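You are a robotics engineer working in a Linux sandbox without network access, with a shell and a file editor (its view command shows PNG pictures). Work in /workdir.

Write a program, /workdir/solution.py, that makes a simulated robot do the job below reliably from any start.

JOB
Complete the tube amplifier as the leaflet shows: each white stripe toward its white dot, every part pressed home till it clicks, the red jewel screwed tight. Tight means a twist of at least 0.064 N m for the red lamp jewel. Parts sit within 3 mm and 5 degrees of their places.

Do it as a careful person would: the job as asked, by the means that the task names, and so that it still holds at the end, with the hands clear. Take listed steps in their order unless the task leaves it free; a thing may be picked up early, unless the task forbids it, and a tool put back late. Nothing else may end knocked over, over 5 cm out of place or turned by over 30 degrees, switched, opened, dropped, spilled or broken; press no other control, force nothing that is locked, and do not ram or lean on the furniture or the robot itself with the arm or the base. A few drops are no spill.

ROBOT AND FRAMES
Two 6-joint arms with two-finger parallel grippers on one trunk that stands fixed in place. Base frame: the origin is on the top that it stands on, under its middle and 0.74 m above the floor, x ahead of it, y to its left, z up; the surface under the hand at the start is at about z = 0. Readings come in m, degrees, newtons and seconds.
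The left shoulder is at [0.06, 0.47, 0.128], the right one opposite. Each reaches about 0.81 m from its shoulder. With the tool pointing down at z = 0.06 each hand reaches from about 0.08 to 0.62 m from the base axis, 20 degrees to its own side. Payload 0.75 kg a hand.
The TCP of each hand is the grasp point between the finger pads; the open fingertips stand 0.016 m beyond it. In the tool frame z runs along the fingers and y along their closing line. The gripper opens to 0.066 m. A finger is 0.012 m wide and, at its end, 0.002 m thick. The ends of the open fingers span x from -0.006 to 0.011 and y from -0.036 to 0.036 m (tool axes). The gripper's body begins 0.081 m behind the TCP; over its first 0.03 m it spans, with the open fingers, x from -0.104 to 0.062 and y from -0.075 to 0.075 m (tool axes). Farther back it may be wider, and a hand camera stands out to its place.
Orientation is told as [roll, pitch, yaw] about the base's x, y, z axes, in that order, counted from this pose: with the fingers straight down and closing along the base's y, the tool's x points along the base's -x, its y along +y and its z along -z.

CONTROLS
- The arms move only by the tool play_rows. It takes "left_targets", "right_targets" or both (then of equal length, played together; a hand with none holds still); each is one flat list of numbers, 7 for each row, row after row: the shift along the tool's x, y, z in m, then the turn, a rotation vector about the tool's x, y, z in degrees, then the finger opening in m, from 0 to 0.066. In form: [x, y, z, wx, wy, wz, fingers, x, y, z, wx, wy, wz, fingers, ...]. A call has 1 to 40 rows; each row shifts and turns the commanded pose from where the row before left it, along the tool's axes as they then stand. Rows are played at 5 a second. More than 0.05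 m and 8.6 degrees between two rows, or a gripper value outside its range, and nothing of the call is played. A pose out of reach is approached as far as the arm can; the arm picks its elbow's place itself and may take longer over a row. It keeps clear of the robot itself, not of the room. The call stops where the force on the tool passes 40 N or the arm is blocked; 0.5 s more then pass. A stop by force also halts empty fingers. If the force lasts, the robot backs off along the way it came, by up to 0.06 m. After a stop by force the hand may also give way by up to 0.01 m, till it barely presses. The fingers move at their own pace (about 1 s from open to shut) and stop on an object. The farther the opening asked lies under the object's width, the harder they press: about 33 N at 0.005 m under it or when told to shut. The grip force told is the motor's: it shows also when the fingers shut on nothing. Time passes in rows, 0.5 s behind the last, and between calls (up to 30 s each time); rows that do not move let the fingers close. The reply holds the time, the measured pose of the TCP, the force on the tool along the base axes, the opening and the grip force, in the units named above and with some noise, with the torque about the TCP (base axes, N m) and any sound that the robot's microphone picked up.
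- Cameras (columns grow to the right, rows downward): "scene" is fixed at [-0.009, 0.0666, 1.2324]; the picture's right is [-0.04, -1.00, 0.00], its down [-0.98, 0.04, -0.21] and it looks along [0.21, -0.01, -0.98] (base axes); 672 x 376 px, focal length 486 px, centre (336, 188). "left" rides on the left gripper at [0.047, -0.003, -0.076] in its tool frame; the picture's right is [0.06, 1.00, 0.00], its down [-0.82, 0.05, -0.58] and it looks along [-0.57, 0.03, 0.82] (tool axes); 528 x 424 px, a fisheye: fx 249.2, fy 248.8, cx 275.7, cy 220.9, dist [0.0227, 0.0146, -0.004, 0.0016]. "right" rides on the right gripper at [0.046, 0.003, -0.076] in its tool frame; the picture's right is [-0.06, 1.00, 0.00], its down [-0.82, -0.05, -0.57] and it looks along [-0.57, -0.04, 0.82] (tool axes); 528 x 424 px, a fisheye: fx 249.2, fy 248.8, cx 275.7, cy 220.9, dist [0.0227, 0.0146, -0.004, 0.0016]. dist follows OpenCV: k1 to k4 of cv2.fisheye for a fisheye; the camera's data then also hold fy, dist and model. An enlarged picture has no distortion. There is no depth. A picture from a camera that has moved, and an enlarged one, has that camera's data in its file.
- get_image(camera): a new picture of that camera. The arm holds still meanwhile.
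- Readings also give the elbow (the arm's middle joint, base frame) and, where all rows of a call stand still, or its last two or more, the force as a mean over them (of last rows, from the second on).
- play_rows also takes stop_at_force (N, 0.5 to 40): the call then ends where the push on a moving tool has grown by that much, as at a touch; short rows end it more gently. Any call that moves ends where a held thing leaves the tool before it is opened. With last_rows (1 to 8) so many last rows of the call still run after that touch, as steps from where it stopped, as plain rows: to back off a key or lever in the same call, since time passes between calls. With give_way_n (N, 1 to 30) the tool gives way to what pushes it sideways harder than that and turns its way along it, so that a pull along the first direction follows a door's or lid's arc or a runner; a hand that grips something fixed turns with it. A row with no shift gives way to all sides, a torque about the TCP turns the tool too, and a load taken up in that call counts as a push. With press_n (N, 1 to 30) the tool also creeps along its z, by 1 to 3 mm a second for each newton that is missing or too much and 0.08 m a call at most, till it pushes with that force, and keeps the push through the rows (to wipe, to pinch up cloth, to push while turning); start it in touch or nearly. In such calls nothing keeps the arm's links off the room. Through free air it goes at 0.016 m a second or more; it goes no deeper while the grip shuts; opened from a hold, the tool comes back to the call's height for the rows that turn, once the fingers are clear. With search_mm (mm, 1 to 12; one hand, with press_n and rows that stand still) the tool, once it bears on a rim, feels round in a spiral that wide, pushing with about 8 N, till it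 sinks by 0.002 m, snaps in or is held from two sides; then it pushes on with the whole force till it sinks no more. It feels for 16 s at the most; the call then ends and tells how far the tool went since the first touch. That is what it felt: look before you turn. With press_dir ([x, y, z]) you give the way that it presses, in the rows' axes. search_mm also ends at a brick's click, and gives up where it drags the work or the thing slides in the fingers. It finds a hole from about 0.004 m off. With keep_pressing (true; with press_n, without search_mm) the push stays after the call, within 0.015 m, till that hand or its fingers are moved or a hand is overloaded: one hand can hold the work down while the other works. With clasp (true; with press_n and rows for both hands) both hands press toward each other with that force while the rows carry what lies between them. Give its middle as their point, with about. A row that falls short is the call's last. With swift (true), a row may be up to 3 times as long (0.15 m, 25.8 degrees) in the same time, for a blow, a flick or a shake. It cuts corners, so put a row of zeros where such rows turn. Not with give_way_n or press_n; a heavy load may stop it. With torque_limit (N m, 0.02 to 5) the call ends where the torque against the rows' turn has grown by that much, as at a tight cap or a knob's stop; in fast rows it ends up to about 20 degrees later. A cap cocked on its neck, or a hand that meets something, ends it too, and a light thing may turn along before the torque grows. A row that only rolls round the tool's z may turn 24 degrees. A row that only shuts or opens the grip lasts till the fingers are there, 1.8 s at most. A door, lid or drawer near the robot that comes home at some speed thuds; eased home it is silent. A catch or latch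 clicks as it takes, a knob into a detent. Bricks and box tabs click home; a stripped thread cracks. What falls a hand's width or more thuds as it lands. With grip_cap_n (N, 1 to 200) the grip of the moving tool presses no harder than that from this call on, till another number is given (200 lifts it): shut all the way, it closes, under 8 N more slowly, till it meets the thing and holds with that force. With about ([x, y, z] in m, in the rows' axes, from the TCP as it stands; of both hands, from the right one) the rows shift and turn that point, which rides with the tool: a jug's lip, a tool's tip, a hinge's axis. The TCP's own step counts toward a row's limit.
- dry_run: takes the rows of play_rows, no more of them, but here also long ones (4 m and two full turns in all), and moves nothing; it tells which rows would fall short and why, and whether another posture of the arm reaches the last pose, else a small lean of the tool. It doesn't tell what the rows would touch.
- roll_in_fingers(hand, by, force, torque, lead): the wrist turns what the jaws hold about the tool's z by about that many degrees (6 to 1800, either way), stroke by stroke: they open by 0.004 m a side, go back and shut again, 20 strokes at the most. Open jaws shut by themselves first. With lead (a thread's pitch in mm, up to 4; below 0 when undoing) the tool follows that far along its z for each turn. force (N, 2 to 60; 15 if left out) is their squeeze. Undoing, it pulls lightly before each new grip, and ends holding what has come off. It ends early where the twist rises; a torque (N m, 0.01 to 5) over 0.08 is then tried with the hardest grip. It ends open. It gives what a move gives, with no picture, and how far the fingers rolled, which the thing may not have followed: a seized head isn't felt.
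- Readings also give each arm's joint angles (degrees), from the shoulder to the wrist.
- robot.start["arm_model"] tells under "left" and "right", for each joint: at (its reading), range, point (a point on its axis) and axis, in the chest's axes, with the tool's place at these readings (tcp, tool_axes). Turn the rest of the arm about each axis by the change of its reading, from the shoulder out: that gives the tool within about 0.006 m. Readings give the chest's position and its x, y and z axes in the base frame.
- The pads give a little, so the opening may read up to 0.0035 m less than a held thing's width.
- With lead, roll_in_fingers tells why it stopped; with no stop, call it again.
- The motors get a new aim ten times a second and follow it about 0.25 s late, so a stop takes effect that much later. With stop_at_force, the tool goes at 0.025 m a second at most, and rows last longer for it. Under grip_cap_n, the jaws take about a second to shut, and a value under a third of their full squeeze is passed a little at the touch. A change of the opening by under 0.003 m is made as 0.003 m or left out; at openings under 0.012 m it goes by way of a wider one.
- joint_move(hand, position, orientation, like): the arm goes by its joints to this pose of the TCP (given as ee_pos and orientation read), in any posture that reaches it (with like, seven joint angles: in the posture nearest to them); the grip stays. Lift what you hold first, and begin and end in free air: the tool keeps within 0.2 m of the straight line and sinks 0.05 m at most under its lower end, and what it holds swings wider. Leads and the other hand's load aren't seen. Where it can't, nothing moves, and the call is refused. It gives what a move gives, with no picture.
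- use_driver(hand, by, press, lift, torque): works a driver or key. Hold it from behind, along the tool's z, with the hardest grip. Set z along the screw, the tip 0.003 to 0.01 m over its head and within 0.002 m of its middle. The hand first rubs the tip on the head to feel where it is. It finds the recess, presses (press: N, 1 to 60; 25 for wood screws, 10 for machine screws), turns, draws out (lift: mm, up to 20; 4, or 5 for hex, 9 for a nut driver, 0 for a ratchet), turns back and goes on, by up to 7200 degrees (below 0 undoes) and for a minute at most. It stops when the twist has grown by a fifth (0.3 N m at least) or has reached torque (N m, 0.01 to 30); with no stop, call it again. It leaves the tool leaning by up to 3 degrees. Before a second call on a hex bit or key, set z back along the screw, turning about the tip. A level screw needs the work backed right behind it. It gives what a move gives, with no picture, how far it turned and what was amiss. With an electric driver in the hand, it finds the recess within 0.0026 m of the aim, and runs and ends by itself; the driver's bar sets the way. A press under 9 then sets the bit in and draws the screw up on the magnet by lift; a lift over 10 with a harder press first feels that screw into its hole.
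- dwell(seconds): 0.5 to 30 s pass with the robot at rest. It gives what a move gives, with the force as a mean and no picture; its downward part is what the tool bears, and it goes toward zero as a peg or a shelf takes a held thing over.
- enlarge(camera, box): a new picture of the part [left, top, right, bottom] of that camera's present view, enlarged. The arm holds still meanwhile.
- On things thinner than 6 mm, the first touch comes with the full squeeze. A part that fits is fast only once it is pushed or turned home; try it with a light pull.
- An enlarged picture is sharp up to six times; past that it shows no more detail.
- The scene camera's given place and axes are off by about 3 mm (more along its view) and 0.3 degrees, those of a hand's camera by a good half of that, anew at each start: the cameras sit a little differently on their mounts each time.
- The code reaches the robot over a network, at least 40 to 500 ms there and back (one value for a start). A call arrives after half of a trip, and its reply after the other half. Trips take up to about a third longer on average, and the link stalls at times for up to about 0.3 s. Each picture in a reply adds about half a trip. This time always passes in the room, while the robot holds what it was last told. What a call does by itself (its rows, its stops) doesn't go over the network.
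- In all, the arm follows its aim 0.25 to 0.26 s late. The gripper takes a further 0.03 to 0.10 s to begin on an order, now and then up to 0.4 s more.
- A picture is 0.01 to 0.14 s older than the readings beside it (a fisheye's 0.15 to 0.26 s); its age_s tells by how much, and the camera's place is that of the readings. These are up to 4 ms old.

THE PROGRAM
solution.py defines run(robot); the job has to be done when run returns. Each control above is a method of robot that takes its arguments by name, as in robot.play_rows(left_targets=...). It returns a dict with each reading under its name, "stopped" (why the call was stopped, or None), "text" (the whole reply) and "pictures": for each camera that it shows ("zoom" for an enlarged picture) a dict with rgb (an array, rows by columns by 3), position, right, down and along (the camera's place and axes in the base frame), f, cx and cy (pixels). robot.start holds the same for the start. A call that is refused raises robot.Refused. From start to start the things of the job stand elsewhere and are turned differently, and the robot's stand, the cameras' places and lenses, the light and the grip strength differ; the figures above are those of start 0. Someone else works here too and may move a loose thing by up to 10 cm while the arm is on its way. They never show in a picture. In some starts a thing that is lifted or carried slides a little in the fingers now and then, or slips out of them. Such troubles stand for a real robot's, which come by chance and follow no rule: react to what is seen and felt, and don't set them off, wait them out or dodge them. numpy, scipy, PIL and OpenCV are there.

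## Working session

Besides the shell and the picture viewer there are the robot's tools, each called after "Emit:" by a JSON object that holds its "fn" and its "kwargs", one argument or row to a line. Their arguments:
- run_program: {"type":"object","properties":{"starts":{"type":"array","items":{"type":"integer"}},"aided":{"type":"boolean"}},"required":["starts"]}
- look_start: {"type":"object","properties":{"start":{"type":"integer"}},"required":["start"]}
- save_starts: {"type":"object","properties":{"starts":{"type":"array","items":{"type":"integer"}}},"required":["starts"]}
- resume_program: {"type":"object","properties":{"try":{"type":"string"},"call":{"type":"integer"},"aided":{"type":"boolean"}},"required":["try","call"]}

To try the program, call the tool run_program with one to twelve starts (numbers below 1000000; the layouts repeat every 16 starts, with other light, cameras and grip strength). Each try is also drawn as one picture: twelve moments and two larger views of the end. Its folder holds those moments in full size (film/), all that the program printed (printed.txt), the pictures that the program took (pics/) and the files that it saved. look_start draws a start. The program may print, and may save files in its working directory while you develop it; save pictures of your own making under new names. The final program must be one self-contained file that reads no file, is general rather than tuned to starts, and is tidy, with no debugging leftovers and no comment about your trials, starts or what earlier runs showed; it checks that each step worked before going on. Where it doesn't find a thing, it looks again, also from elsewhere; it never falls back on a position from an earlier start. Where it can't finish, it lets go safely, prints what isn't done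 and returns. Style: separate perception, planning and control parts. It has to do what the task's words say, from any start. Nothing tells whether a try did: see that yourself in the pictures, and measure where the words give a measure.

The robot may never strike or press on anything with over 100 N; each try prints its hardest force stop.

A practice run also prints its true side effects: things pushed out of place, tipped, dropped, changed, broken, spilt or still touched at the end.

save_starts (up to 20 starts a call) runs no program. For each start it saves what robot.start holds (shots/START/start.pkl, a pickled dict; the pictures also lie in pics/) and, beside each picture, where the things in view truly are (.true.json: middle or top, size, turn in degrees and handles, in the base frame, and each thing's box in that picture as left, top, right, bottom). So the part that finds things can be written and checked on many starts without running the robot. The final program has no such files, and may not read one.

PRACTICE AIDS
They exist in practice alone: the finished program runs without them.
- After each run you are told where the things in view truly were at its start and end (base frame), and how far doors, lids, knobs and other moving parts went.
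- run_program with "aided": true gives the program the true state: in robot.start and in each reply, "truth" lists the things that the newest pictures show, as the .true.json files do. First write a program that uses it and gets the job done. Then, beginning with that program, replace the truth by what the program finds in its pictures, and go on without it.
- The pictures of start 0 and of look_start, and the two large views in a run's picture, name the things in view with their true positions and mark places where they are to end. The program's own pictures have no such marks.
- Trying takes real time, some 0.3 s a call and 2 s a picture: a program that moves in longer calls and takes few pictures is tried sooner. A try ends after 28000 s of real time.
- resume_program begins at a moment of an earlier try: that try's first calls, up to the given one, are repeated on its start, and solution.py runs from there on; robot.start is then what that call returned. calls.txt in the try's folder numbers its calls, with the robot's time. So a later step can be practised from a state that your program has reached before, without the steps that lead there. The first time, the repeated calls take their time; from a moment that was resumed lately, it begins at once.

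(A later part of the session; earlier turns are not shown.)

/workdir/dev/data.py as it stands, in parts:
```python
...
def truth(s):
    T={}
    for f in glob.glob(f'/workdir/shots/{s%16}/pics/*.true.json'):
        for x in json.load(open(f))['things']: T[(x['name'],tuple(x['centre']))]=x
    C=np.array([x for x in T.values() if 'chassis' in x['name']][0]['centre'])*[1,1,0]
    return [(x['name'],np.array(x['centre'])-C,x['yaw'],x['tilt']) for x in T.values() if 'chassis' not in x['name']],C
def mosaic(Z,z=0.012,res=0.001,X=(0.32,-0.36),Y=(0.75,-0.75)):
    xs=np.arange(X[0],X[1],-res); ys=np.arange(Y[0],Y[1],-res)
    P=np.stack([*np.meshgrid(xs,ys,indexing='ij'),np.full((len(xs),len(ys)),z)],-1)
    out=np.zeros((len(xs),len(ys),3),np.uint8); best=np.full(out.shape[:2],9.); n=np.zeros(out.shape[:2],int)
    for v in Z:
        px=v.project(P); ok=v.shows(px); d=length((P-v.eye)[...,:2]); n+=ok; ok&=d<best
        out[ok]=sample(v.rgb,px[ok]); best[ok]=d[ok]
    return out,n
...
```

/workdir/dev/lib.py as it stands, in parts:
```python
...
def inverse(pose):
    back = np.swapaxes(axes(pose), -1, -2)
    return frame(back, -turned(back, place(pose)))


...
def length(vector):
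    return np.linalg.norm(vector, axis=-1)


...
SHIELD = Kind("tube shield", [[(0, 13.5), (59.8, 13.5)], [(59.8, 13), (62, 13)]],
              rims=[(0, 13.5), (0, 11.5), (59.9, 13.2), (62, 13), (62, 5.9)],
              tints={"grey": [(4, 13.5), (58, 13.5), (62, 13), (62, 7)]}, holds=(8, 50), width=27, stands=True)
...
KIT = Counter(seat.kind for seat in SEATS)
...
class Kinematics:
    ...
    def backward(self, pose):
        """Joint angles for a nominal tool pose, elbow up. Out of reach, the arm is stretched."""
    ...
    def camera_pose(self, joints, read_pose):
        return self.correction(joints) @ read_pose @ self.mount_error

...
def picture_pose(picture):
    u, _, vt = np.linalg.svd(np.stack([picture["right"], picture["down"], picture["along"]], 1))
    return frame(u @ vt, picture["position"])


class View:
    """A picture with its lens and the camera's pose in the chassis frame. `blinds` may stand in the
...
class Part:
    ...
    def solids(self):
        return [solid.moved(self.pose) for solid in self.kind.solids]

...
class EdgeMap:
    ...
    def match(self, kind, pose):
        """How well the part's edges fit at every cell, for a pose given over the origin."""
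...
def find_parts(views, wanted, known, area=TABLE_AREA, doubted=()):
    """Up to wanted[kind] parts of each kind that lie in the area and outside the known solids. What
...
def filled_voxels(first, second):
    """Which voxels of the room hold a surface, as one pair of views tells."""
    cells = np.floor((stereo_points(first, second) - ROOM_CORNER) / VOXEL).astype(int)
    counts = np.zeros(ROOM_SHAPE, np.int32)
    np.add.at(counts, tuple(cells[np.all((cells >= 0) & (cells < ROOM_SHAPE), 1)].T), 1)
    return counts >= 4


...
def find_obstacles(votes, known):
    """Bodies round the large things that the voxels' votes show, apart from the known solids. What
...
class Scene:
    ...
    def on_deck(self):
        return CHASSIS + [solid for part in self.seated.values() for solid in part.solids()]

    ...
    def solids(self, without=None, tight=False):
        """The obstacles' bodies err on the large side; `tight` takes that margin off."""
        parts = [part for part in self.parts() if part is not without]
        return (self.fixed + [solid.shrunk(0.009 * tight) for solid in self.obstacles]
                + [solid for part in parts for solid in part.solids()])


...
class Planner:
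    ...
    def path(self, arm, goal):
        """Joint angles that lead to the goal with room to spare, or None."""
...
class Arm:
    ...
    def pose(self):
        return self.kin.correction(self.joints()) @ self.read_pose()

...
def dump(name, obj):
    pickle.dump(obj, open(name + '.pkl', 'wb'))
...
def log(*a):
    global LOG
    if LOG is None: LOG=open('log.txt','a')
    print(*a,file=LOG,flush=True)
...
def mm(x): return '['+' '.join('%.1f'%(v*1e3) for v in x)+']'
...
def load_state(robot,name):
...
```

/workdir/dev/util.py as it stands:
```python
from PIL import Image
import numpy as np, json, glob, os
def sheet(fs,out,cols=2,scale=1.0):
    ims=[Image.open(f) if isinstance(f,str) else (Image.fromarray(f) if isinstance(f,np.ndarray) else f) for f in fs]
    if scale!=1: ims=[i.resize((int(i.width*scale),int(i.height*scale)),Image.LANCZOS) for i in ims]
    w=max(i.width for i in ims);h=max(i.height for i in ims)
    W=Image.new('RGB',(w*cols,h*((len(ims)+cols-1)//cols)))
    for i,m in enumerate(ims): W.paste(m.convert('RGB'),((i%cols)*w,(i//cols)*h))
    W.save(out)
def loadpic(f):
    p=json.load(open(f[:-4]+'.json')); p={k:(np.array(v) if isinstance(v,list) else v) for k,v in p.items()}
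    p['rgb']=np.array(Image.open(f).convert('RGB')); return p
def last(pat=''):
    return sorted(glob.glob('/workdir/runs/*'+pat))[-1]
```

```bash
cd /workdir/runs/026_start137; sed -n 151p log.txt; grep -n "enlarge" calls.txt | head -70 | cut -c1-120 | tail -20; ls pics | head -130 | tr '\n' ' '; cat pics/050_zoom.json 2>/dev/null; cd ../../dev; cat > t50.py <<'E'
from data import *
class R:
    Refused=Exception; start=None
def run_views(run,state,count=None):
    """the first survey's views"""
    cell=load_state(R(),f'/workdir/runs/{run}/st/{state}.pkl')
    return cell
E
```

```text
LISTED cpu 33 views 52 capab 0.77 [41.6 387.5 26.5]; tubeb 0.75 [61.5 314.3 24.7]; knobp 0.73 [-301.2 -151.4 9.5]; shiet 0.72 [69.4 -214.1 22.2]; knobp 0.70 [125.0 -241.4 19.7]; capab 0.68 [-193.2 289.5 15.7]; shiet 0.67 [-138.0 -207.8 22.0]; tubes 0.64 [-206.1 -147.5 10.0]; tubes 0.63 [-207.1 -394.9 10.0]; knobp 0.63 [-126.3 -342.3 18.5]; tubeb 0.62 [-12.1 246.2 57.4]; tubeb 0.62 [-171.6 335.2 20.8]; shiet 0.58 [193.2 -538.8 13.2]; tubeb 0.56 [165.9 339.9 15.7]; rectb 0.55 [-72.3 365.1 26.2]; tubes 0.54 [81.6 -312.4 19.0]; jewer 0.53 [181.4 -35.0 10.7]
263:263 271.9 s enlarge
264:264 272.2 s enlarge
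273:273 315.7 s enlarge
286:286 338.6 s enlarge
288:288 340.1 s enlarge
298:298 352.1 s enlarge
300:300 353.5 s enlarge
308:308 373.4 s enlarge
310:310 374.9 s enlarge
331:331 397.0 s enlarge
332:332 397.3 s enlarge
333:333 397.8 s enlarge
334:334 398.0 s enlarge
341:341 415.9 s enlarge
377:377 470.6 s enlarge
379:379 472.1 s enlarge
403:403 496.7 s enlarge
404:404 496.9 s enlarge
409:409 507.9 s enlarge
422:422 535.4 s enlarge
000_left.json 000_left.png 000_right.json 000_right.png 000_scene.json 000_scene.png 007_left.json 007_left.png 011_left.json 011_left.png 014_left.json 014_left.png 018_left.json 018_left.png 022_left.json 022_left.png 026_left.json 026_left.png 029_left.json 029_left.png 033_left.json 033_left.png 037_left.json 037_left.png 042_right.json 042_right.png 046_right.json 046_right.png 049_right.json 049_right.png 053_right.json 053_right.png 057_right.json 057_right.png 061_right.json 061_right.png 064_right.json 064_right.png 068_right.json 068_right.png 072_right.json 072_right.png 077_zoom.json 077_zoom.png 078_zoom.json 078_zoom.png 079_left.json 079_left.png 082_left.json 082_left.png 086_zoom.json 086_zoom.png 087_zoom.json 087_zoom.png 088_left.json 088_left.png 092_left.json 092_left.png 095_zoom.json 095_zoom.png 096_zoom.json 096_zoom.png 097_left.json 097_left.png 1004_zoom.json 1004_zoom.png 1005_zoom.json 1005_zoom.png 1010_zoom.json 1010_zoom.png 101_left.json 101_left.png 1024_zoom.json 1024_zoom.png 1026_zoom.json 1026_zoom.png 1036_zoom.json 1036_zoom.png 1038_zoom.json 1038_zoom.png 1047_zoom.json 1047_zoom.png 1049_zoom.json 1049_zoom.png 104_zoom.json 104_zoom.png 1052_zoom.json 1052_zoom.png 1053_zoom.json 1053_zoom.png 1058_zoom.json 1058_zoom.png 1059_zoom.json 1059_zoom.png 105_zoom.json 105_zoom.png 1064_zoom.json 1064_zoom.png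 1065_zoom.json 1065_zoom.png 106_left.json 106_left.png 1077_zoom.json 1077_zoom.png 1078_zoom.json 1078_zoom.png 1082_zoom.json 1082_zoom.png 1096_zoom.json 1096_zoom.png 1098_zoom.json 1098_zoom.png 109_left.json 109_left.png 1106_zoom.json 1106_zoom.png 1108_zoom.json 1108_zoom.png 1117_zoom.json 1117_zoom.png 1119_zoom.json 1119_zoom.png 1122_zoom.json 1122_zoom.png 1123_zoom.json 1123_zoom.png 1126_zoom.json 1126_zoom.png 1127_zoom.json 1127_zoom.png 
```

```bash
cd /workdir/runs/026_start137; cat pics/077_zoom.json; echo; cat pics/079_left.json; echo; sed -n 1,60p ../../src/s3_kinematics.py | head -140; sed -n 60,133p ../../src/s3_kinematics.py; ls ../ | tail -30; df -h /workdir | tail -1
```

```text
{"position": [0.2438, 0.4669, 0.3505], "right": [-0.0727, 0.9953, -0.0634], "down": [0.7918, 0.0963, 0.6033], "along": [0.6066, -0.0064, -0.795], "f": 420.9, "cx": 499.4, "cy": 615.1, "age_s": 0.25}
{"position": [0.2438, 0.4669, 0.3505], "right": [-0.0728, 0.9953, -0.0634], "down": [0.7918, 0.0963, 0.6032], "along": [0.6065, -0.0063, -0.7951], "f": 249.2, "cx": 275.7, "cy": 220.9, "fy": 248.8, "dist": [0.0227, 0.0146, -0.004, 0.0016], "model": "fisheye", "age_s": 0.252}
# ======================================================================================
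# The arms: kinematics and calibration
# ======================================================================================

SIDES = {"left": -1.0, "right": 1.0}
UPPER_ARM = np.array([0.06, 0.0, 0.3])
FOREARM, HAND_LENGTH = 0.3, 0.2
JOINT_LOW = np.array([-120.0, -100, 22, -170, 12, -173])
JOINT_HIGH = np.array([150.0, 69, 176, 170, 124, 173])
PARKED = np.array([0.0, -19, 91, 0, 109, 0])
WIDE_OPEN = 0.066


class Kinematics:
    """One arm's nominal kinematics in the robot's base frame, and its errors.

    The errors are fitted to camera poses that were measured against the chassis. They are:
    six joint offsets, three joint compliances, the shift and the lean of the arm's foot in
    the chassis frame, and the shift and the turn of the camera on its mount.
    """

    SPREAD = np.r_[20.0, [2.5] * 5, 0.05, 0.15, 0.3, 0.3, 0.3, 0.003, [rad(0.4)] * 2,
                   [0.002] * 3, [rad(0.2)] * 3]

    def __init__(self, name, shoulder, mount, chassis_guess):
        self.side, self.shoulder, self.mount = SIDES[name], np.asarray(shoulder, float), mount
        self.prior = np.zeros(len(self.SPREAD))
        self.prior[9:11] = -np.asarray(chassis_guess)
        self.sightings, self.slide = [], np.eye(4)
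        self._set_errors(self.prior.copy())

    def _set_errors(self, errors):
        self.errors = errors
        lean = rot([errors[12], errors[13], 0])
        self.foot = self.slide @ frame(lean, self.shoulder - lean @ self.shoulder + errors[9:12])
        self.mount_error = frame(rot(errors[17:20]), errors[14:17])
        self.true_shoulder = transform(self.foot, self.shoulder)

    def allow_for(self, slide):
        """Take the chassis frame to have changed by this pose."""
        self.slide = slide @ self.slide
        self._set_errors(self.errors)

    def chain(self, joints):
        """The elbow's and the wrist's place and the tool's pose, by the nominal model."""
        q, s = np.moveaxis(rad(joints), -1, 0), self.side
        turn = rot_z(s * q[0]) @ rot_y(q[1])
        elbow = self.shoulder + turn @ UPPER_ARM
        turn = turn @ rot_y(q[2])
        wrist = elbow + FOREARM * turn[..., 2]
        turn = turn @ rot_z(s * q[3]) @ rot_y(q[4]) @ rot_z(s * q[5])
        return elbow, wrist, frame(turn, wrist + HAND_LENGTH * turn[..., 2])

    def forward(self, joints):
        return self.chain(joints)[2]

    def backward(self, pose):
        """Joint angles for a nominal tool pose, elbow up. Out of reach, the arm is stretched."""
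        x, y, z = np.moveaxis(place(pose) - HAND_LENGTH * pointing(pose) - self.shoulder, -1, 0)
        heading, out = np.arctan2(y, x), np.hypot(x, y)
        heading, out = np.arctan2(y, x), np.hypot(x, y)
        upper, crank = length(UPPER_ARM), np.arctan2(UPPER_ARM[0], UPPER_ARM[2])
        cosine = np.clip((out ** 2 + z ** 2 - upper ** 2 - FOREARM ** 2) / (2 * upper * FOREARM), -1, 1)
        bend = np.arccos(cosine)
        rise = np.arctan2(out, z) - np.arctan2(FOREARM * np.sin(bend), upper + FOREARM * cosine)
        rest = np.swapaxes(rot_z(heading) @ rot_y(rise + bend), -1, -2) @ axes(pose)
        return np.degrees(np.stack([self.side * heading, rise - crank, bend + crank,
                                    self.side * np.arctan2(rest[..., 1, 2], rest[..., 0, 2]),
                                    np.arccos(np.clip(rest[..., 2, 2], -1, 1)),
                                    self.side * np.arctan2(rest[..., 2, 1], -rest[..., 2, 0])], -1))

    @staticmethod
    def gravity_torques(joints):
        """What the arm's own weight puts on each joint, in N m."""
        _, lift, elbow, roll, pitch, _ = np.moveaxis(rad(joints), -1, 0)
        fore, hand = lift + elbow, 0.71
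        on_pitch = hand * (np.sin(fore) * np.cos(roll) * np.cos(pitch) + np.cos(fore) * np.sin(pitch))
        on_roll = -hand * np.sin(fore) * np.sin(roll) * np.sin(pitch)
        on_elbow = 5.6 * np.sin(fore) + hand * (np.sin(fore) * np.cos(pitch)
                                                + np.cos(fore) * np.cos(roll) * np.sin(pitch))
        on_lift = on_elbow + 29.4 * (UPPER_ARM[0] * np.cos(lift) + UPPER_ARM[2] * np.sin(lift))
        return np.stack([0 * lift, on_lift, on_elbow, on_roll, on_pitch, 0 * lift], -1)

    def joint_errors(self, joints):
        give = np.zeros(6)
        give[[1, 2, 4]] = self.errors[6:9]
        return self.errors[:6] + give * self.gravity_torques(joints)

    def true_chain(self, joints):
        """Like chain, but where the links truly are in the chassis frame."""
        elbow, wrist, tool = self.chain(joints + self.joint_errors(joints))
        return transform(self.foot, elbow), transform(self.foot, wrist), self.foot @ tool

    def true_pose(self, joints):
        return self.true_chain(joints)[2]

    def correction(self, joints):
        """What turns a pose that was read at these joint angles into the true one."""
        return self.true_pose(joints) @ inverse(self.forward(joints))

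    def joints_for(self, pose):
        """The joint readings at which the tool truly has this pose."""
        true = self.backward(inverse(self.foot) @ pose)
        return true - self.joint_errors(true - self.errors[:6])

    def room(self, joints):
        """How many degrees the nearest joint is from a limit or a singular posture."""
        worst = np.inf
        for angles in (joints, joints + self.errors[:6]):
            worst = np.minimum(worst, np.minimum(angles - JOINT_LOW, JOINT_HIGH - angles).min(-1))
        return worst

    def camera_pose(self, joints, read_pose):
        return self.correction(joints) @ read_pose @ self.mount_error

    def camera_in_tool(self):
        return self.mount @ self.mount_error

    def learn(self, joints, read_pose, seen_pose, weights):
        """Add one measured camera pose and fit the errors anew. Returns its misfit."""
        self.sightings.append((joints, read_pose, seen_pose, weights))

        def misfits(errors):
            self._set_errors(errors)
            gaps = []
            for q, read, seen, weight in self.sightings:
                gap = self.camera_pose(q, read) @ inverse(seen)
                gaps.append(weight @ np.r_[rot_vector(gap[:3, :3]), transform(gap, DECK_MIDDLE) - DECK_MIDDLE])
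            return np.concatenate(gaps + [(errors - self.prior) / self.SPREAD])

        fit = least_squares(misfits, self.errors, x_scale=self.SPREAD, max_nfev=12, ftol=1e-4)
        return np.linalg.norm(misfits(fit.x)[:-len(self.SPREAD)][-6:])


020_start12
021_start12
022_start1
022_start2
022_start3
022_start4
023_start1
023_start2
023_start4
023_start5
024_start112
024_start118
024_start119
024_start120
024_start122
024_start124
025_start129
025_start130
025_start131
025_start132
025_start136
025_start138
025_start140
026_start133
026_start137
026_start139
026_start141
026_start142
026_start143
026_start144
/dev/vda        252G   11G   71G  13% /
```

```bash
cd /workdir/dev; cat > rv.py <<'E'
from data import *
from PIL import Image
import os,re
class R:
    Refused=Exception; start=None
def first_state(run):
    return min(int(os.path.basename(f)[:-4]) for f in glob.glob(f'/workdir/runs/{run}/st/*.pkl'))
def pic(run,n,name):
    d=json.load(open(f'/workdir/runs/{run}/pics/{n:03d}_{name}.json')); d['rgb']=np.array(Image.open(f'/workdir/runs/{run}/pics/{n:03d}_{name}.png').convert('RGB')); return d
def view_of(arm,p):
    rp=picture_pose(p); q=arm.kin.backward(rp@inverse(arm.kin.mount))
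    return View(p,arm.kin.camera_pose(q,rp))
def run_survey(run):
    n0=first_state(run); cell=load_state(R(),f'/workdir/runs/{run}/st/{n0}.pkl')
    names={int(m[1]):m[2] for f in os.listdir(f'/workdir/runs/{run}/pics') if (m:=re.match(r'(\d+)_(\w+)\.png',f))}
    Z=[];F=[]
    for n in sorted(names):
        if n<n0 and names[n]=='zoom':
            k=n
            while names[k]=='zoom': k+=1
            arm=cell.arms[names[k]=='right']; Z.append(view_of(arm,pic(run,n,'zoom')))
            if k==n+1:
                k2=min(j for j in names if j>k); F.append((view_of(arm,pic(run,k,arm.name)),view_of(arm,pic(run,k2,arm.name))))
    return cell,Z,F
RUNS=[os.path.basename(r) for r in sorted(glob.glob('/workdir/runs/02[4-9]_start*')+glob.glob('/workdir/runs/03*_start*')) if glob.glob(r+'/st/*.pkl') and os.path.exists(r+'/pics/007_left.png') or glob.glob(r+'/st/2[5-9]?.pkl')]
E
cat > t50.py <<'E'
from rv import *
import lib
print(RUNS)
cell,Z,F=run_survey('026_start137'); print(len(Z),len(F))
for o in cell.scene.obstacles: print(mm(o.low),mm(o.high))
print(cell.scene.obstacles[0].corners[:8]*1000)
m,n=mosaic(Z); 
cv2.imwrite('/workdir/pics/a.png',m[...,::-1])
for t in truth(137)[0]: print(t[0],mm(t[1]),t[2:])
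E
python3 t50.py
```

```text
['024_start112', '024_start118', '024_start119', '024_start122', '024_start124', '025_start129', '025_start130', '025_start131', '025_start132', '025_start136', '025_start138', '025_start140', '026_start133', '026_start137', '026_start139', '026_start141', '026_start142', '026_start143', '026_start144']Traceback (most recent call last):
  File "/workdir/dev/t50.py", line 4, in <module>
    cell,Z,F=run_survey('026_start137'); print(len(Z),len(F))
             ~~~~~~~~~~^^^^^^^^^^^^^^^^
  File "/workdir/dev/rv.py", line 20, in run_survey
    while names[k]=='zoom': k+=1
          ~~~~~^^^
KeyError: 175
```

View /workdir/pics/a.png

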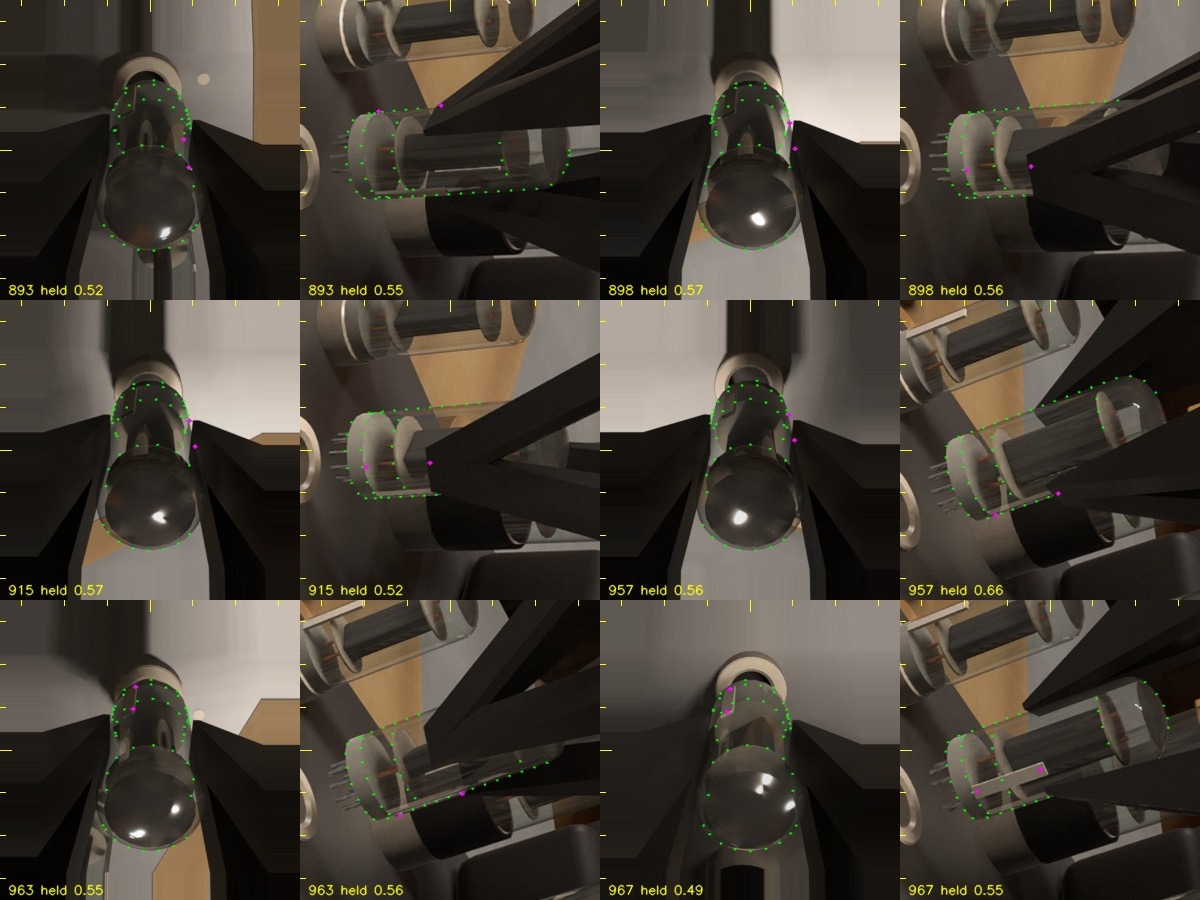

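```bash
cd /workdir/dev; ls ../runs/026_start137/pics | grep png | sort -n | sed -n 20,135p | tr '\n' ' '; sed -n 170,180p ../runs/026_start137/calls.txt
```

```text
068_right.png 072_right.png 077_zoom.png 078_zoom.png 079_left.png 082_left.png 086_zoom.png 087_zoom.png 088_left.png 092_left.png 095_zoom.png 096_zoom.png 097_left.png 101_left.png 104_zoom.png 105_zoom.png 106_left.png 109_left.png 113_zoom.png 114_zoom.png 115_left.png 118_left.png 122_zoom.png 123_zoom.png 124_left.png 127_left.png 130_zoom.png 131_zoom.png 132_left.png 136_left.png 139_zoom.png 140_zoom.png 141_left.png 144_left.png 148_zoom.png 149_zoom.png 150_left.png 153_left.png 157_zoom.png 158_zoom.png 159_left.png 162_left.png 165_zoom.png 166_zoom.png 167_left.png 171_left.png 174_zoom.png 176_zoom.png 177_left.png 180_left.png 183_zoom.png 184_zoom.png 185_left.png 188_left.png 192_zoom.png 193_zoom.png 194_left.png 197_left.png 202_zoom.png 203_zoom.png 204_right.png 207_right.png 210_zoom.png 211_zoom.png 212_right.png 216_right.png 219_zoom.png 220_zoom.png 221_right.png 224_right.png 228_zoom.png 229_zoom.png 230_right.png 233_right.png 236_zoom.png 237_zoom.png 238_right.png 241_right.png 245_zoom.png 246_zoom.png 247_right.png 250_right.png 253_zoom.png 254_zoom.png 255_right.png 258_right.png 262_zoom.png 263_zoom.png 264_right.png 267_right.png 270_zoom.png 271_zoom.png 272_right.png 275_right.png 279_zoom.png 280_zoom.png 281_right.png 284_right.png 287_zoom.png 288_zoom.png 289_right.png 292_right.png 295_zoom.png 296_zoom.png 298_right.png 301_right.png 307_zoom.png 321_zoom.png 323_zoom.png 334_zoom.png 336_zoom.png 345_zoom.png 347_zoom.png 369_zoom.png 370_zoom.png 371_zoom.png 170 190.0 s dwell
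171 190.2 s get_image
172 195.9 s play_rows
173 197.0 s play_rows
174 198.2 s dwell
175 198.4 s enlarge
176 198.6 s enlarge
177 198.9 s get_image
178 199.9 s play_rows
179 201.1 s dwell
180 201.3 s get_image
```

```bash
cd /workdir/dev; python3 - <<'E'
s=open('rv.py').read()
a=s.index("    Z=[];F=[]"); b=s.index("    return cell,Z,F")
s=s[:a]+'''    Z=[];F=[]; order=sorted(names); count=int(re.search(r'LISTED cpu \\d+ views (\\d+)',open(f'/workdir/runs/{run}/log.txt').read())[1])
    for i,n in enumerate(order):
        if len(Z)<count and names[n]=='zoom':
            k=i
            while names[order[k]]=='zoom': k+=1
            arm=cell.arms[names[order[k]]=='right']; Z.append(view_of(arm,pic(run,n,'zoom')))
            if k==i+1: F.append((view_of(arm,pic(run,order[k],arm.name)),view_of(arm,pic(run,order[k+1],arm.name))))
'''+s[b:]
open('rv.py','w').write(s)
E
python3 t50.py
```

```text
['024_start112', '024_start118', '024_start119', '024_start122', '024_start124', '025_start129', '025_start130', '025_start131', '025_start132', '025_start136', '025_start138', '025_start140', '026_start133', '026_start137', '026_start139', '026_start141', '026_start142', '026_start143', '026_start144']
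52 26
[158.9 -531.2 -1.5] [368.4 -154.3 331.5]
[-85.0 435.0 0.0] [95.0 515.0 115.0]
[-55.0 -595.0 0.0] [135.0 -465.0 145.0]
[-55.0 545.0 0.0] [85.0 615.0 105.0]
[[ 177.3649 -530.9937   -1.5035]
 [ 172.1761 -531.1797    1.5035]
 [ 368.3585 -524.1479  328.4965]
 [ 363.1697 -524.3339  331.5035]
 [ 164.1068 -161.1041   -1.5035]
 [ 158.918  -161.2901    1.5035]
 [ 355.1004 -154.2582  328.4965]
 [ 349.9116 -154.4442  331.5035]]
small tube [-205.0 -148.0 10.0] (-165.0, 90)
small tube [82.0 -313.0 19.0] (160.0, 90)
small tube [-207.0 -395.0 10.0] (155.0, 90)
blue capacitor [-193.0 289.0 16.0] (117.0, 90)
blue capacitor [42.0 386.0 25.0] (13.0, 90)
brown rectifier tube [-72.0 364.0 26.0] (146.0, 90)
black power tube [-12.0 245.0 58.0] (-113.0, 0)
black power tube [62.0 313.0 25.0] (93.0, 92)
black power tube [167.0 339.0 16.0] (12.0, 92)
black power tube [-172.0 335.0 21.0] (-132.0, 101)
tube shield [-138.0 -208.0 22.0] (140.0, 90)
tube shield [-47.0 -315.0 40.0] (-78.0, 0)
tube shield [69.0 -215.0 22.0] (-5.0, 90)
pointer knob [-301.0 -151.0 10.0] (82.0, 0)
pointer knob [125.0 -242.0 19.0] (127.0, 0)
```

View /workdir/pics/a.png

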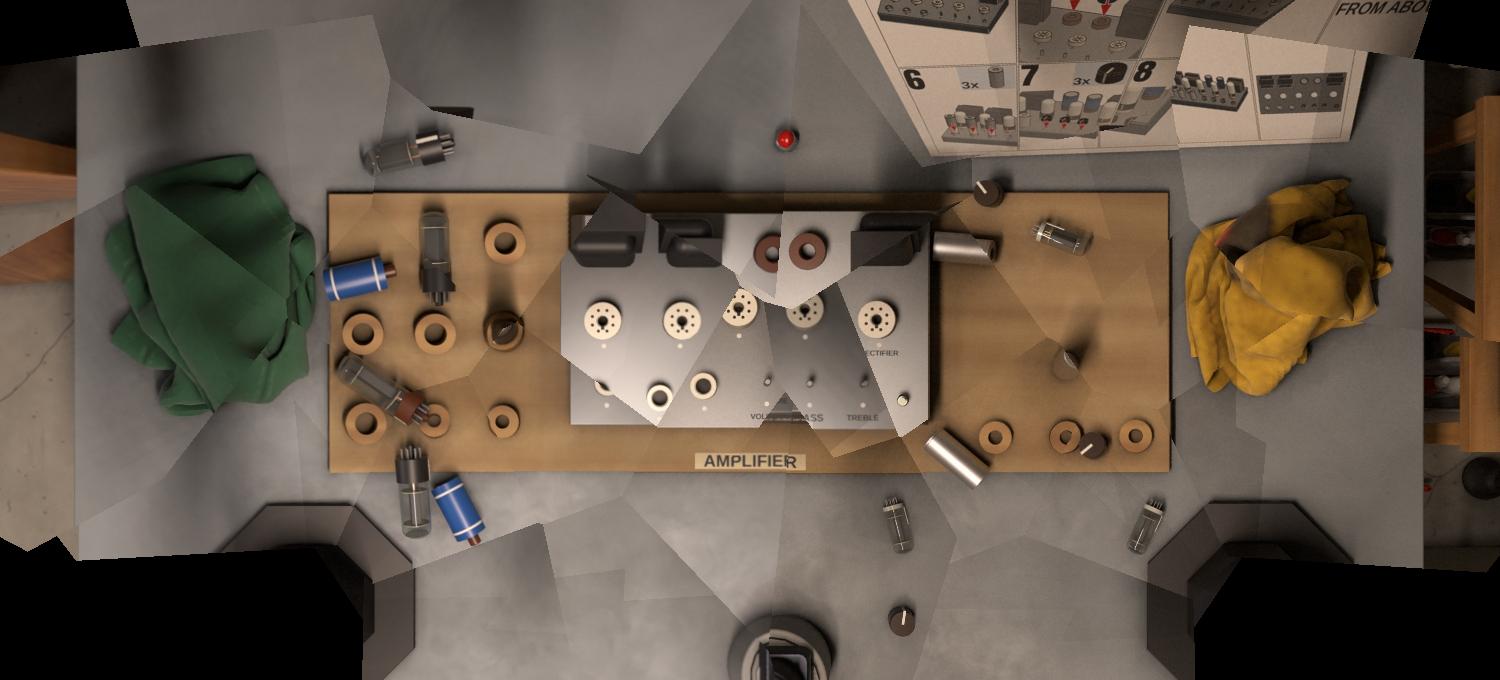

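```bash
cd /workdir/dev; cat > t51.py <<'E'
from rv import *
import lib
for run in sys.argv[1:] or RUNS:
    cell=load_state(R(),f'/workdir/runs/{run}/st/{first_state(run)}.pkl')
    print(run,' | '.join(mm(o.low)+mm(o.high) for o in cell.scene.obstacles if o.high[2]>0.3))
E
python3 t51.py; cat > t52.py <<'E'
from rv import *
import lib
bp=lib.best_parts; last=[None]
def best_parts(parts,*a):
    last[0]=parts; return bp(parts,*a)
lib.best_parts=best_parts
for run in sys.argv[1:] or RUNS:
    cell,Z,F=run_survey(run); sc=cell.scene; real=list(sc.loose); sc.loose=[]
    if os.environ.get('OBST'): sc.obstacles=find_obstacles(sum(filled_voxels(*(p if (p[1].eye-p[0].eye)@p[0].pose[:3,0]>0 else p[::-1])) for p in F),sc.fixed)
    for v in Z: v.blinds=sc.on_deck()
    t0=time.time(); got=find_parts(Z,KIT,sc.solids(tight=True))
    T=truth(int(run.split('start')[1]))[0]
    allp=bp(last[0],{k:9 for k in KIT},0.3,())
    def istrue(p): return any(KN.get(t[0]) is p.kind and length(t[1]-p.middle)<0.008 for t in T)
    miss=[t for t in T if not any(KN.get(t[0]) is p.kind and length(t[1]-p.middle)<0.008 for p in got)]
    st=[p for p in allp if p.kind is SHIELD and istrue(p) and abs(p.pose[2,2])>.9]
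    print(run,'%.0fs'%(time.time()-t0),'min %s'%min((round(p.score,2),p.kind.name) for p in got).__repr__(),'standing shield',[round(p.score,2) for p in st],'MISS',[(t[0],mm(t[1])) for t in miss],'EXTRA',[(p.kind.name,round(p.score,2),mm(p.middle)) for p in allp if p not in got],flush=True)
E
(python3 t52.py 026_start137 026_start133 026_start139 026_start141 026_start142 026_start143 026_start144 025_start129 025_start130 > /tmp/a.txt 2>&1 &  python3 t52.py 025_start131 025_start132 025_start136 025_start138 025_start140 024_start112 024_start118 024_start119 024_start122 024_start124 > /tmp/b.txt 2>&1; wait); cat /tmp/a.txt /tmp/b.txt | sed 's/np.float64//g'
```

```text
024_start112 [161.5 -591.7 -1.5][363.0 -149.1 331.5]
024_start118 [150.4 -642.5 -1.5][352.4 -178.7 331.5]
024_start119 [147.3 -600.9 -1.5][354.8 -138.2 331.5]
024_start122 
024_start124 
025_start129 [153.9 -590.5 -1.6][362.9 -139.7 331.6]
025_start130 [158.0 -592.1 -1.5][368.9 -134.7 331.5] | [-90.0 376.8 -1.8][149.0 661.9 331.8]
025_start131 [148.1 -600.0 -1.6][358.1 -139.9 331.6]
025_start132 [170.4 -581.3 -1.5][369.8 -177.2 331.5]
025_start136 [165.1 -610.9 -1.5][365.5 -149.6 331.5]
025_start138 [139.3 -631.2 -1.5][345.1 -177.4 331.5]
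025_start140 [148.4 -610.4 -1.5][348.1 -159.8 331.5]
026_start133 [168.2 -610.1 -1.5][368.1 -149.7 331.5]
026_start137 [158.9 -531.2 -1.5][368.4 -154.3 331.5]
026_start139 [146.6 -635.1 -1.5][365.5 -167.6 331.5] | [-73.3 364.5 -1.9][142.8 658.1 331.9]
026_start141 [150.7 -610.8 -1.5][350.8 -149.5 331.5]
026_start142 [152.1 -601.6 -1.5][363.6 -144.8 331.5]
026_start143 [151.9 -564.4 -1.5][374.5 -102.4 331.5]
026_start144 [159.9 -581.6 -1.6][368.5 -149.1 331.6]
026_start137 48s min ((0.53), 'red jewel') standing shield [(0.55)] MISS [('tube shield', '[-47.0 -315.0 40.0]')] EXTRA [('tube shield', (0.55), '[-46.3 -314.9 41.2]'), ('pointer knob', (0.42), '[117.1 -7.0 15.7]'), ('pointer knob', (0.38), '[117.1 11.9 13.2]'), ('tube shield', (0.35), '[-137.9 390.1 18.2]'), ('tube shield', (0.34), '[140.7 341.7 9.1]'), ('small tube', (0.31), '[-102.3 388.8 41.9]')]
026_start133 45s min ((0.6), 'small tube') standing shield [(0.73)] MISS [] EXTRA [('pointer knob', (0.49), '[117.1 -89.3 13.4]'), ('pointer knob', (0.3), '[116.5 -1.5 18.9]')]
026_start139 39s min ((0.5), 'tube shield') standing shield [(0.5)] MISS [('small tube', '[90.0 -221.0 19.0]'), ('blue capacitor', '[-264.0 214.0 16.0]')] EXTRA [('pointer knob', (0.4), '[116.8 -65.0 12.5]'), ('tube shield', (0.38), '[140.7 -369.3 12.2]'), ('pointer knob', (0.38), '[116.9 6.3 14.7]'), ('black power tube', (0.37), '[-101.4 397.2 63.3]'), ('tube shield', (0.35), '[-109.2 252.4 38.3]'), ('tube shield', (0.34), '[141.0 265.5 12.7]'), ('tube shield', (0.33), '[140.8 109.4 10.3]'), ('small tube', (0.3), '[-163.1 -329.9 7.7]')]
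026_start141 35s min ((0.59), 'red jewel') standing shield [(0.74)] MISS [] EXTRA [('pointer knob', (0.49), '[116.2 -60.8 19.8]'), ('pointer knob', (0.47), '[116.6 -35.3 16.9]'), ('pointer knob', (0.47), '[116.5 -12.3 17.9]'), ('pointer knob', (0.46), '[117.4 168.0 13.1]'), ('pointer knob', (0.44), '[115.1 -80.2 28.7]'), ('tube shield', (0.41), '[145.5 -258.3 3.3]'), ('tube shield', (0.37), '[143.7 -317.7 13.7]'), ('tube shield', (0.36), '[144.0 -379.9 12.1]')]
026_start142 31s min ((0.57), 'small tube') standing shield [(0.67)] MISS [] EXTRA [('tube shield', (0.45), '[144.3 -218.0 3.1]'), ('pointer knob', (0.43), '[117.0 -17.3 15.1]'), ('pointer knob', (0.43), '[117.1 0.5 14.8]'), ('tube shield', (0.41), '[140.8 -197.6 17.7]'), ('tube shield', (0.4), '[-108.8 252.3 38.6]'), ('tube shield', (0.37), '[141.4 -389.2 11.0]'), ('tube shield', (0.36), '[142.1 -241.0 18.0]'), ('tube shield', (0.34), '[144.4 -283.6 4.8]'), ('pointer knob', (0.32), '[116.0 21.1 15.1]')]
026_start143 39s min ((0.58), 'small tube') standing shield [(0.71)] MISS [] EXTRA [('pointer knob', (0.45), '[117.1 168.9 14.9]'), ('tube shield', (0.36), '[-165.2 333.7 21.6]'), ('tube shield', (0.36), '[141.0 236.2 9.7]')]
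026_start144 36s min ((0.51), 'red jewel') standing shield [(0.59)] MISS [] EXTRA [('pointer knob', (0.44), '[117.6 168.4 13.3]'), ('pointer knob', (0.33), '[116.4 -79.7 16.9]'), ('tube shield', (0.33), '[-164.9 -128.0 12.0]'), ('tube shield', (0.33), '[-166.6 333.6 19.5]')]
025_start129 40s min ((0.52), 'small tube') standing shield [(0.76)] MISS [] EXTRA [('pointer knob', (0.46), '[117.3 168.5 14.0]'), ('pointer knob', (0.41), '[116.7 -63.0 17.3]'), ('pointer knob', (0.38), '[117.2 -85.7 14.2]'), ('tube shield', (0.36), '[-166.3 348.9 21.1]'), ('tube shield', (0.34), '[-103.0 319.0 37.8]'), ('tube shield', (0.34), '[140.7 211.7 11.0]'), ('tube shield', (0.34), '[140.9 278.9 10.9]'), ('tube shield', (0.31), '[-102.1 257.2 42.7]')]
025_start130 42s min ((0.57), 'red jewel') standing shield [(0.57)] MISS [] EXTRA [('pointer knob', (0.42), '[116.5 -92.7 16.8]'), ('pointer knob', (0.35), '[116.3 0.7 18.1]'), ('pointer knob', (0.35), '[116.3 15.5 13.6]'), ('tube shield', (0.33), '[140.2 217.1 14.8]'), ('tube shield', (0.33), '[-122.2 -320.8 35.9]')]
025_start131 49s min ((0.6), 'red jewel') standing shield [(0.7)] MISS [] EXTRA [('tube shield', (0.59), '[140.9 -226.2 16.2]'), ('tube shield', (0.45), '[141.8 -385.0 7.0]'), ('pointer knob', (0.44), '[116.6 -57.1 17.4]'), ('tube shield', (0.43), '[140.9 -289.0 17.3]'), ('pointer knob', (0.43), '[116.9 -16.3 13.9]'), ('pointer knob', (0.32), '[116.8 16.2 13.9]'), ('pointer knob', (0.31), '[115.7 37.9 16.6]')]
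025_start132 41s min ((0.57), 'red jewel') standing shield [(0.74)] MISS [] EXTRA [('tube shield', (0.33), '[-165.7 343.8 18.6]'), ('small tube', (0.3), '[221.5 -590.3 12.9]')]
025_start136 40s min ((0.54), 'tube shield') standing shield [(0.54)] MISS [] EXTRA [('pointer knob', (0.35), '[116.6 44.3 17.9]'), ('black power tube', (0.32), '[27.3 72.3 77.0]'), ('tube shield', (0.32), '[142.0 -333.1 11.0]'), ('tube shield', (0.31), '[140.6 364.5 12.4]'), ('tube shield', (0.3), '[141.1 139.2 8.2]')]
025_start138 44s min ((0.58), 'tube shield') standing shield [(0.58)] MISS [] EXTRA [('pointer knob', (0.48), '[116.5 -0.4 18.7]'), ('pointer knob', (0.47), '[116.3 -21.3 19.6]'), ('pointer knob', (0.47), '[117.0 -44.3 14.6]'), ('small tube', (0.37), '[138.8 -403.0 5.0]'), ('tube shield', (0.35), '[143.1 88.5 16.5]'), ('small tube', (0.34), '[-161.7 168.3 10.8]'), ('small tube', (0.33), '[138.8 -220.7 8.8]'), ('small tube', (0.3), '[138.0 -341.4 11.5]')]
025_start140 38s min ((0.56), 'tube shield') standing shield [(0.56)] MISS [] EXTRA [('tube shield', (0.48), '[140.9 -267.9 12.0]'), ('tube shield', (0.46), '[141.1 -331.9 12.4]'), ('pointer knob', (0.44), '[116.8 14.7 16.6]'), ('tube shield', (0.44), '[141.0 -390.3 12.7]'), ('pointer knob', (0.42), '[116.8 -58.6 15.6]'), ('tube shield', (0.36), '[-109.1 253.1 40.9]')]
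024_start112 40s min ((0.51), 'red jewel') standing shield [(0.74)] MISS [] EXTRA [('pointer knob', (0.4), '[117.3 168.8 13.6]'), ('tube shield', (0.33), '[-166.6 322.8 19.4]'), ('tube shield', (0.33), '[-165.0 -128.0 11.1]'), ('tube shield', (0.3), '[74.2 242.3 42.0]')]
024_start118 44s min ((0.58), 'small tube') standing shield [(0.63)] MISS [] EXTRA [('pointer knob', (0.48), '[117.2 -33.5 13.6]'), ('pointer knob', (0.47), '[117.3 -62.7 12.4]'), ('pointer knob', (0.43), '[117.2 -7.9 11.6]'), ('pointer knob', (0.43), '[116.9 -88.4 15.8]'), ('tube shield', (0.4), '[142.6 -324.6 16.7]'), ('tube shield', (0.39), '[141.6 -388.4 11.7]'), ('tube shield', (0.36), '[145.4 -231.1 5.4]'), ('tube shield', (0.33), '[-121.2 -320.0 34.3]')]
024_start119 41s min ((0.38), 'small tube') standing shield [(0.64)] MISS [] EXTRA [('tube shield', (0.57), '[141.0 -204.2 12.8]'), ('tube shield', (0.5), '[140.9 -250.3 13.2]'), ('tube shield', (0.49), '[140.8 -299.6 13.6]'), ('pointer knob', (0.4), '[117.2 168.5 13.1]'), ('tube shield', (0.38), '[-166.1 340.5 18.5]'), ('pointer knob', (0.36), '[118.7 -73.8 16.9]'), ('pointer knob', (0.34), '[116.2 -41.2 18.0]'), ('pointer knob', (0.34), '[114.4 -56.6 25.2]'), ('tube shield', (0.33), '[-111.5 297.3 44.4]'), ('pointer knob', (0.32), '[116.5 -90.9 15.4]'), ('pointer knob', (0.31), '[115.8 -15.2 14.7]')]
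024_start122 42s min ((0.36), 'tube shield') standing shield [(0.59)] MISS [('tube shield', '[83.0 -394.0 22.0]')] EXTRA [('pointer knob', (0.42), '[115.9 -9.8 18.2]'), ('pointer knob', (0.37), '[116.4 -85.0 17.4]'), ('small tube', (0.36), '[-161.9 169.1 10.0]'), ('pointer knob', (0.35), '[115.3 -51.9 20.0]'), ('tube shield', (0.35), '[142.8 83.6 15.0]'), ('tube shield', (0.34), '[140.1 279.2 13.3]'), ('tube shield', (0.33), '[140.1 218.7 13.4]'), ('pointer knob', (0.31), '[117.3 15.8 14.5]'), ('small tube', (0.31), '[-162.4 392.0 7.5]')]
024_start124 36s min ((0.44), 'pointer knob') standing shield [(0.7)] MISS [('small tube', '[52.0 -316.0 19.0]'), ('pointer knob', '[22.0 -411.0 19.0]')] EXTRA [('pointer knob', (0.44), '[117.0 -67.5 13.7]'), ('pointer knob', (0.43), '[116.9 -18.1 16.2]'), ('pointer knob', (0.42), '[117.1 -82.8 13.1]'), ('pointer knob', (0.36), '[116.9 -50.5 15.4]'), ('tube shield', (0.34), '[140.4 262.5 12.6]'), ('pointer knob', (0.32), '[117.0 -97.5 18.4]'), ('tube shield', (0.31), '[-165.3 -101.0 10.2]')]
```

```bash
cd /workdir/dev; cat > t53.py <<'E'
from rv import *
import lib
# cache: obstacle clusters and all fitted candidates of each run
bp=lib.best_parts; last=[None]
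def best_parts(parts,*a):
    last[0]=parts; return bp(parts,*a)
lib.best_parts=best_parts
for run in sys.argv[1:]:
    cell,Z,F=run_survey(run); sc=cell.scene; sc.loose=[]
    votes=sum(filled_voxels(*(p if (p[1].eye-p[0].eye)@p[0].pose[:3,0]>0 else p[::-1])) for p in F)
    sc.obstacles=find_obstacles(votes,sc.fixed)
    for v in Z: v.blinds=sc.on_deck()
    got=find_parts(Z,KIT,sc.solids(tight=True))
    allp=bp(last[0],{k:9 for k in KIT},0.3,())
    pickle.dump(dict(votes=votes.astype(np.int8),parts=[(p.kind.name,p.pose,p.score,p in got) for p in allp]),open(f'/workdir/data/cand_{run}.pkl','wb'))
    print(run,len(allp),flush=True)
E
(timeout 570 python3 t53.py 026_start137 026_start133 026_start139 026_start141 026_start142 026_start143 026_start144 025_start129 025_start130 > /tmp/a.txt 2>&1 &  timeout 570 python3 t53.py 025_start131 025_start132 025_start136 025_start138 025_start140 024_start112 024_start118 024_start119 024_start122 024_start124 > /tmp/b.txt 2>&1; wait); cat /tmp/a.txt /tmp/b.txt | tr '\n' ';'; grep -E "^LISTED|^!!|END" ../runs/026_start139/log.txt | cut -c1-700
```

```text
026_start137 23;026_start133 19;026_start139 25;026_start141 25;026_start142 26;026_start143 20;026_start144 21;025_start129 25;025_start130 22;025_start131 24;025_start132 19;025_start136 22;025_start138 25;025_start140 23;024_start112 21;024_start118 25;024_start119 28;024_start122 30;024_start124 27;LISTED cpu 25 views 52 capab 0.85 [-185.5 338.4 15.0]; capab 0.83 [-256.4 218.5 15.7]; rectb 0.76 [-132.8 457.0 20.6]; knobp 0.73 [76.4 -332.7 18.5]; knobp 0.70 [-25.5 -260.9 18.5]; knobp 0.69 [-301.6 -322.3 9.5]; tubeb 0.69 [-11.7 246.4 57.4]; shiet 0.67 [-204.5 -230.9 13.2]; tubeb 0.65 [-42.4 408.5 24.1]; tubeb 0.63 [175.8 255.8 15.7]; shiet 0.61 [-77.2 -361.7 22.2]; jewer 0.61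 [5.9 -352.7 19.7]; tubes 0.59 [-172.0 -307.6 14.5]; tubeb 0.59 [160.3 124.6 15.7]; tubes 0.58 [-120.7 -444.4 12.3]; tubes 0.56 [79.2 -217.9 19.0]; shiet 0.51 [-48.4 -313.3 40.0]
!! check@331 Failed: the blue capacitor does not sit right
!! close_on@706 Lost: the fingers did not get round the black power tube
LISTED cpu 19 views 14 rectb 0.56 [-132.8 459.5 16.3]; tubeb 0.61 [-41.7 407.7 23.6]
!! take@821 Failed: there is no free way for the left arm
!! take@821 Failed: there is no free way for the left arm
!! take@830 Failed: there is no free way for the left arm
!! close_on@837 Lost: the fingers did not get round the brown rectifier
LISTED cpu 15 views 10 rectb 0.57 [-133.3 459.3 16.9]
!! close_on@867 Lost: the fingers did not get round the brown rectifier
LISTED cpu 14 views 10 rectb 0.55 [-133.6 459.8 16.4]
LISTED cpu 98 views 44 knobp 0.73 [-25.0 -260.7 18.5]; knobp 0.70 [76.5 -332.5 18.5]; shiet 0.66 [-77.0 -362.2 22.2]; tubes 0.64 [-120.3 -444.3 10.0]; shiet 0.59 [-205.2 -231.1 13.2]; jewer 0.59 [6.3 -352.6 19.7]; knobp 0.58 [-301.9 -321.9 9.5]; shiet 0.57 [-47.2 -314.2 40.0]; tubes 0.57 [-173.0 -307.9 15.5]; tubes 0.57 [79.6 -217.3 19.0]; rectb 0.37 [72.2 238.5 51.5]
!! take@991 Failed: no brown rectifier was seen where a hand can take it
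!! take@994 Lost: the brown rectifier is not where it was seen
LISTED cpu 30 views 20 rectb 0.47 [108.3 132.6 28.6]
LISTED cpu 103 views 42 knobp 0.75 [76.9 -332.5 18.5]; knobp 0.70 [-301.0 -321.9 9.5]; knobp 0.69 [-25.3 -260.9 18.5]; shiet 0.68 [-204.5 -231.0 13.2]; jewer 0.65 [6.3 -353.1 19.6]; shiet 0.65 [-76.6 -362.2 22.2]; tubes 0.61 [-172.5 -307.9 13.8]; tubes 0.59 [-121.0 -443.9 14.6]; tubes 0.55 [79.5 -218.0 19.0]; shiet 0.48 [-48.1 -313.5 40.0]; rectb 0.56 [-133.0 458.2 18.9]
!! take@1123 Failed: no brown rectifier was seen where a hand can take it
END t 1965.3 calls 1123 cpu 477.183294945 rss 419
```

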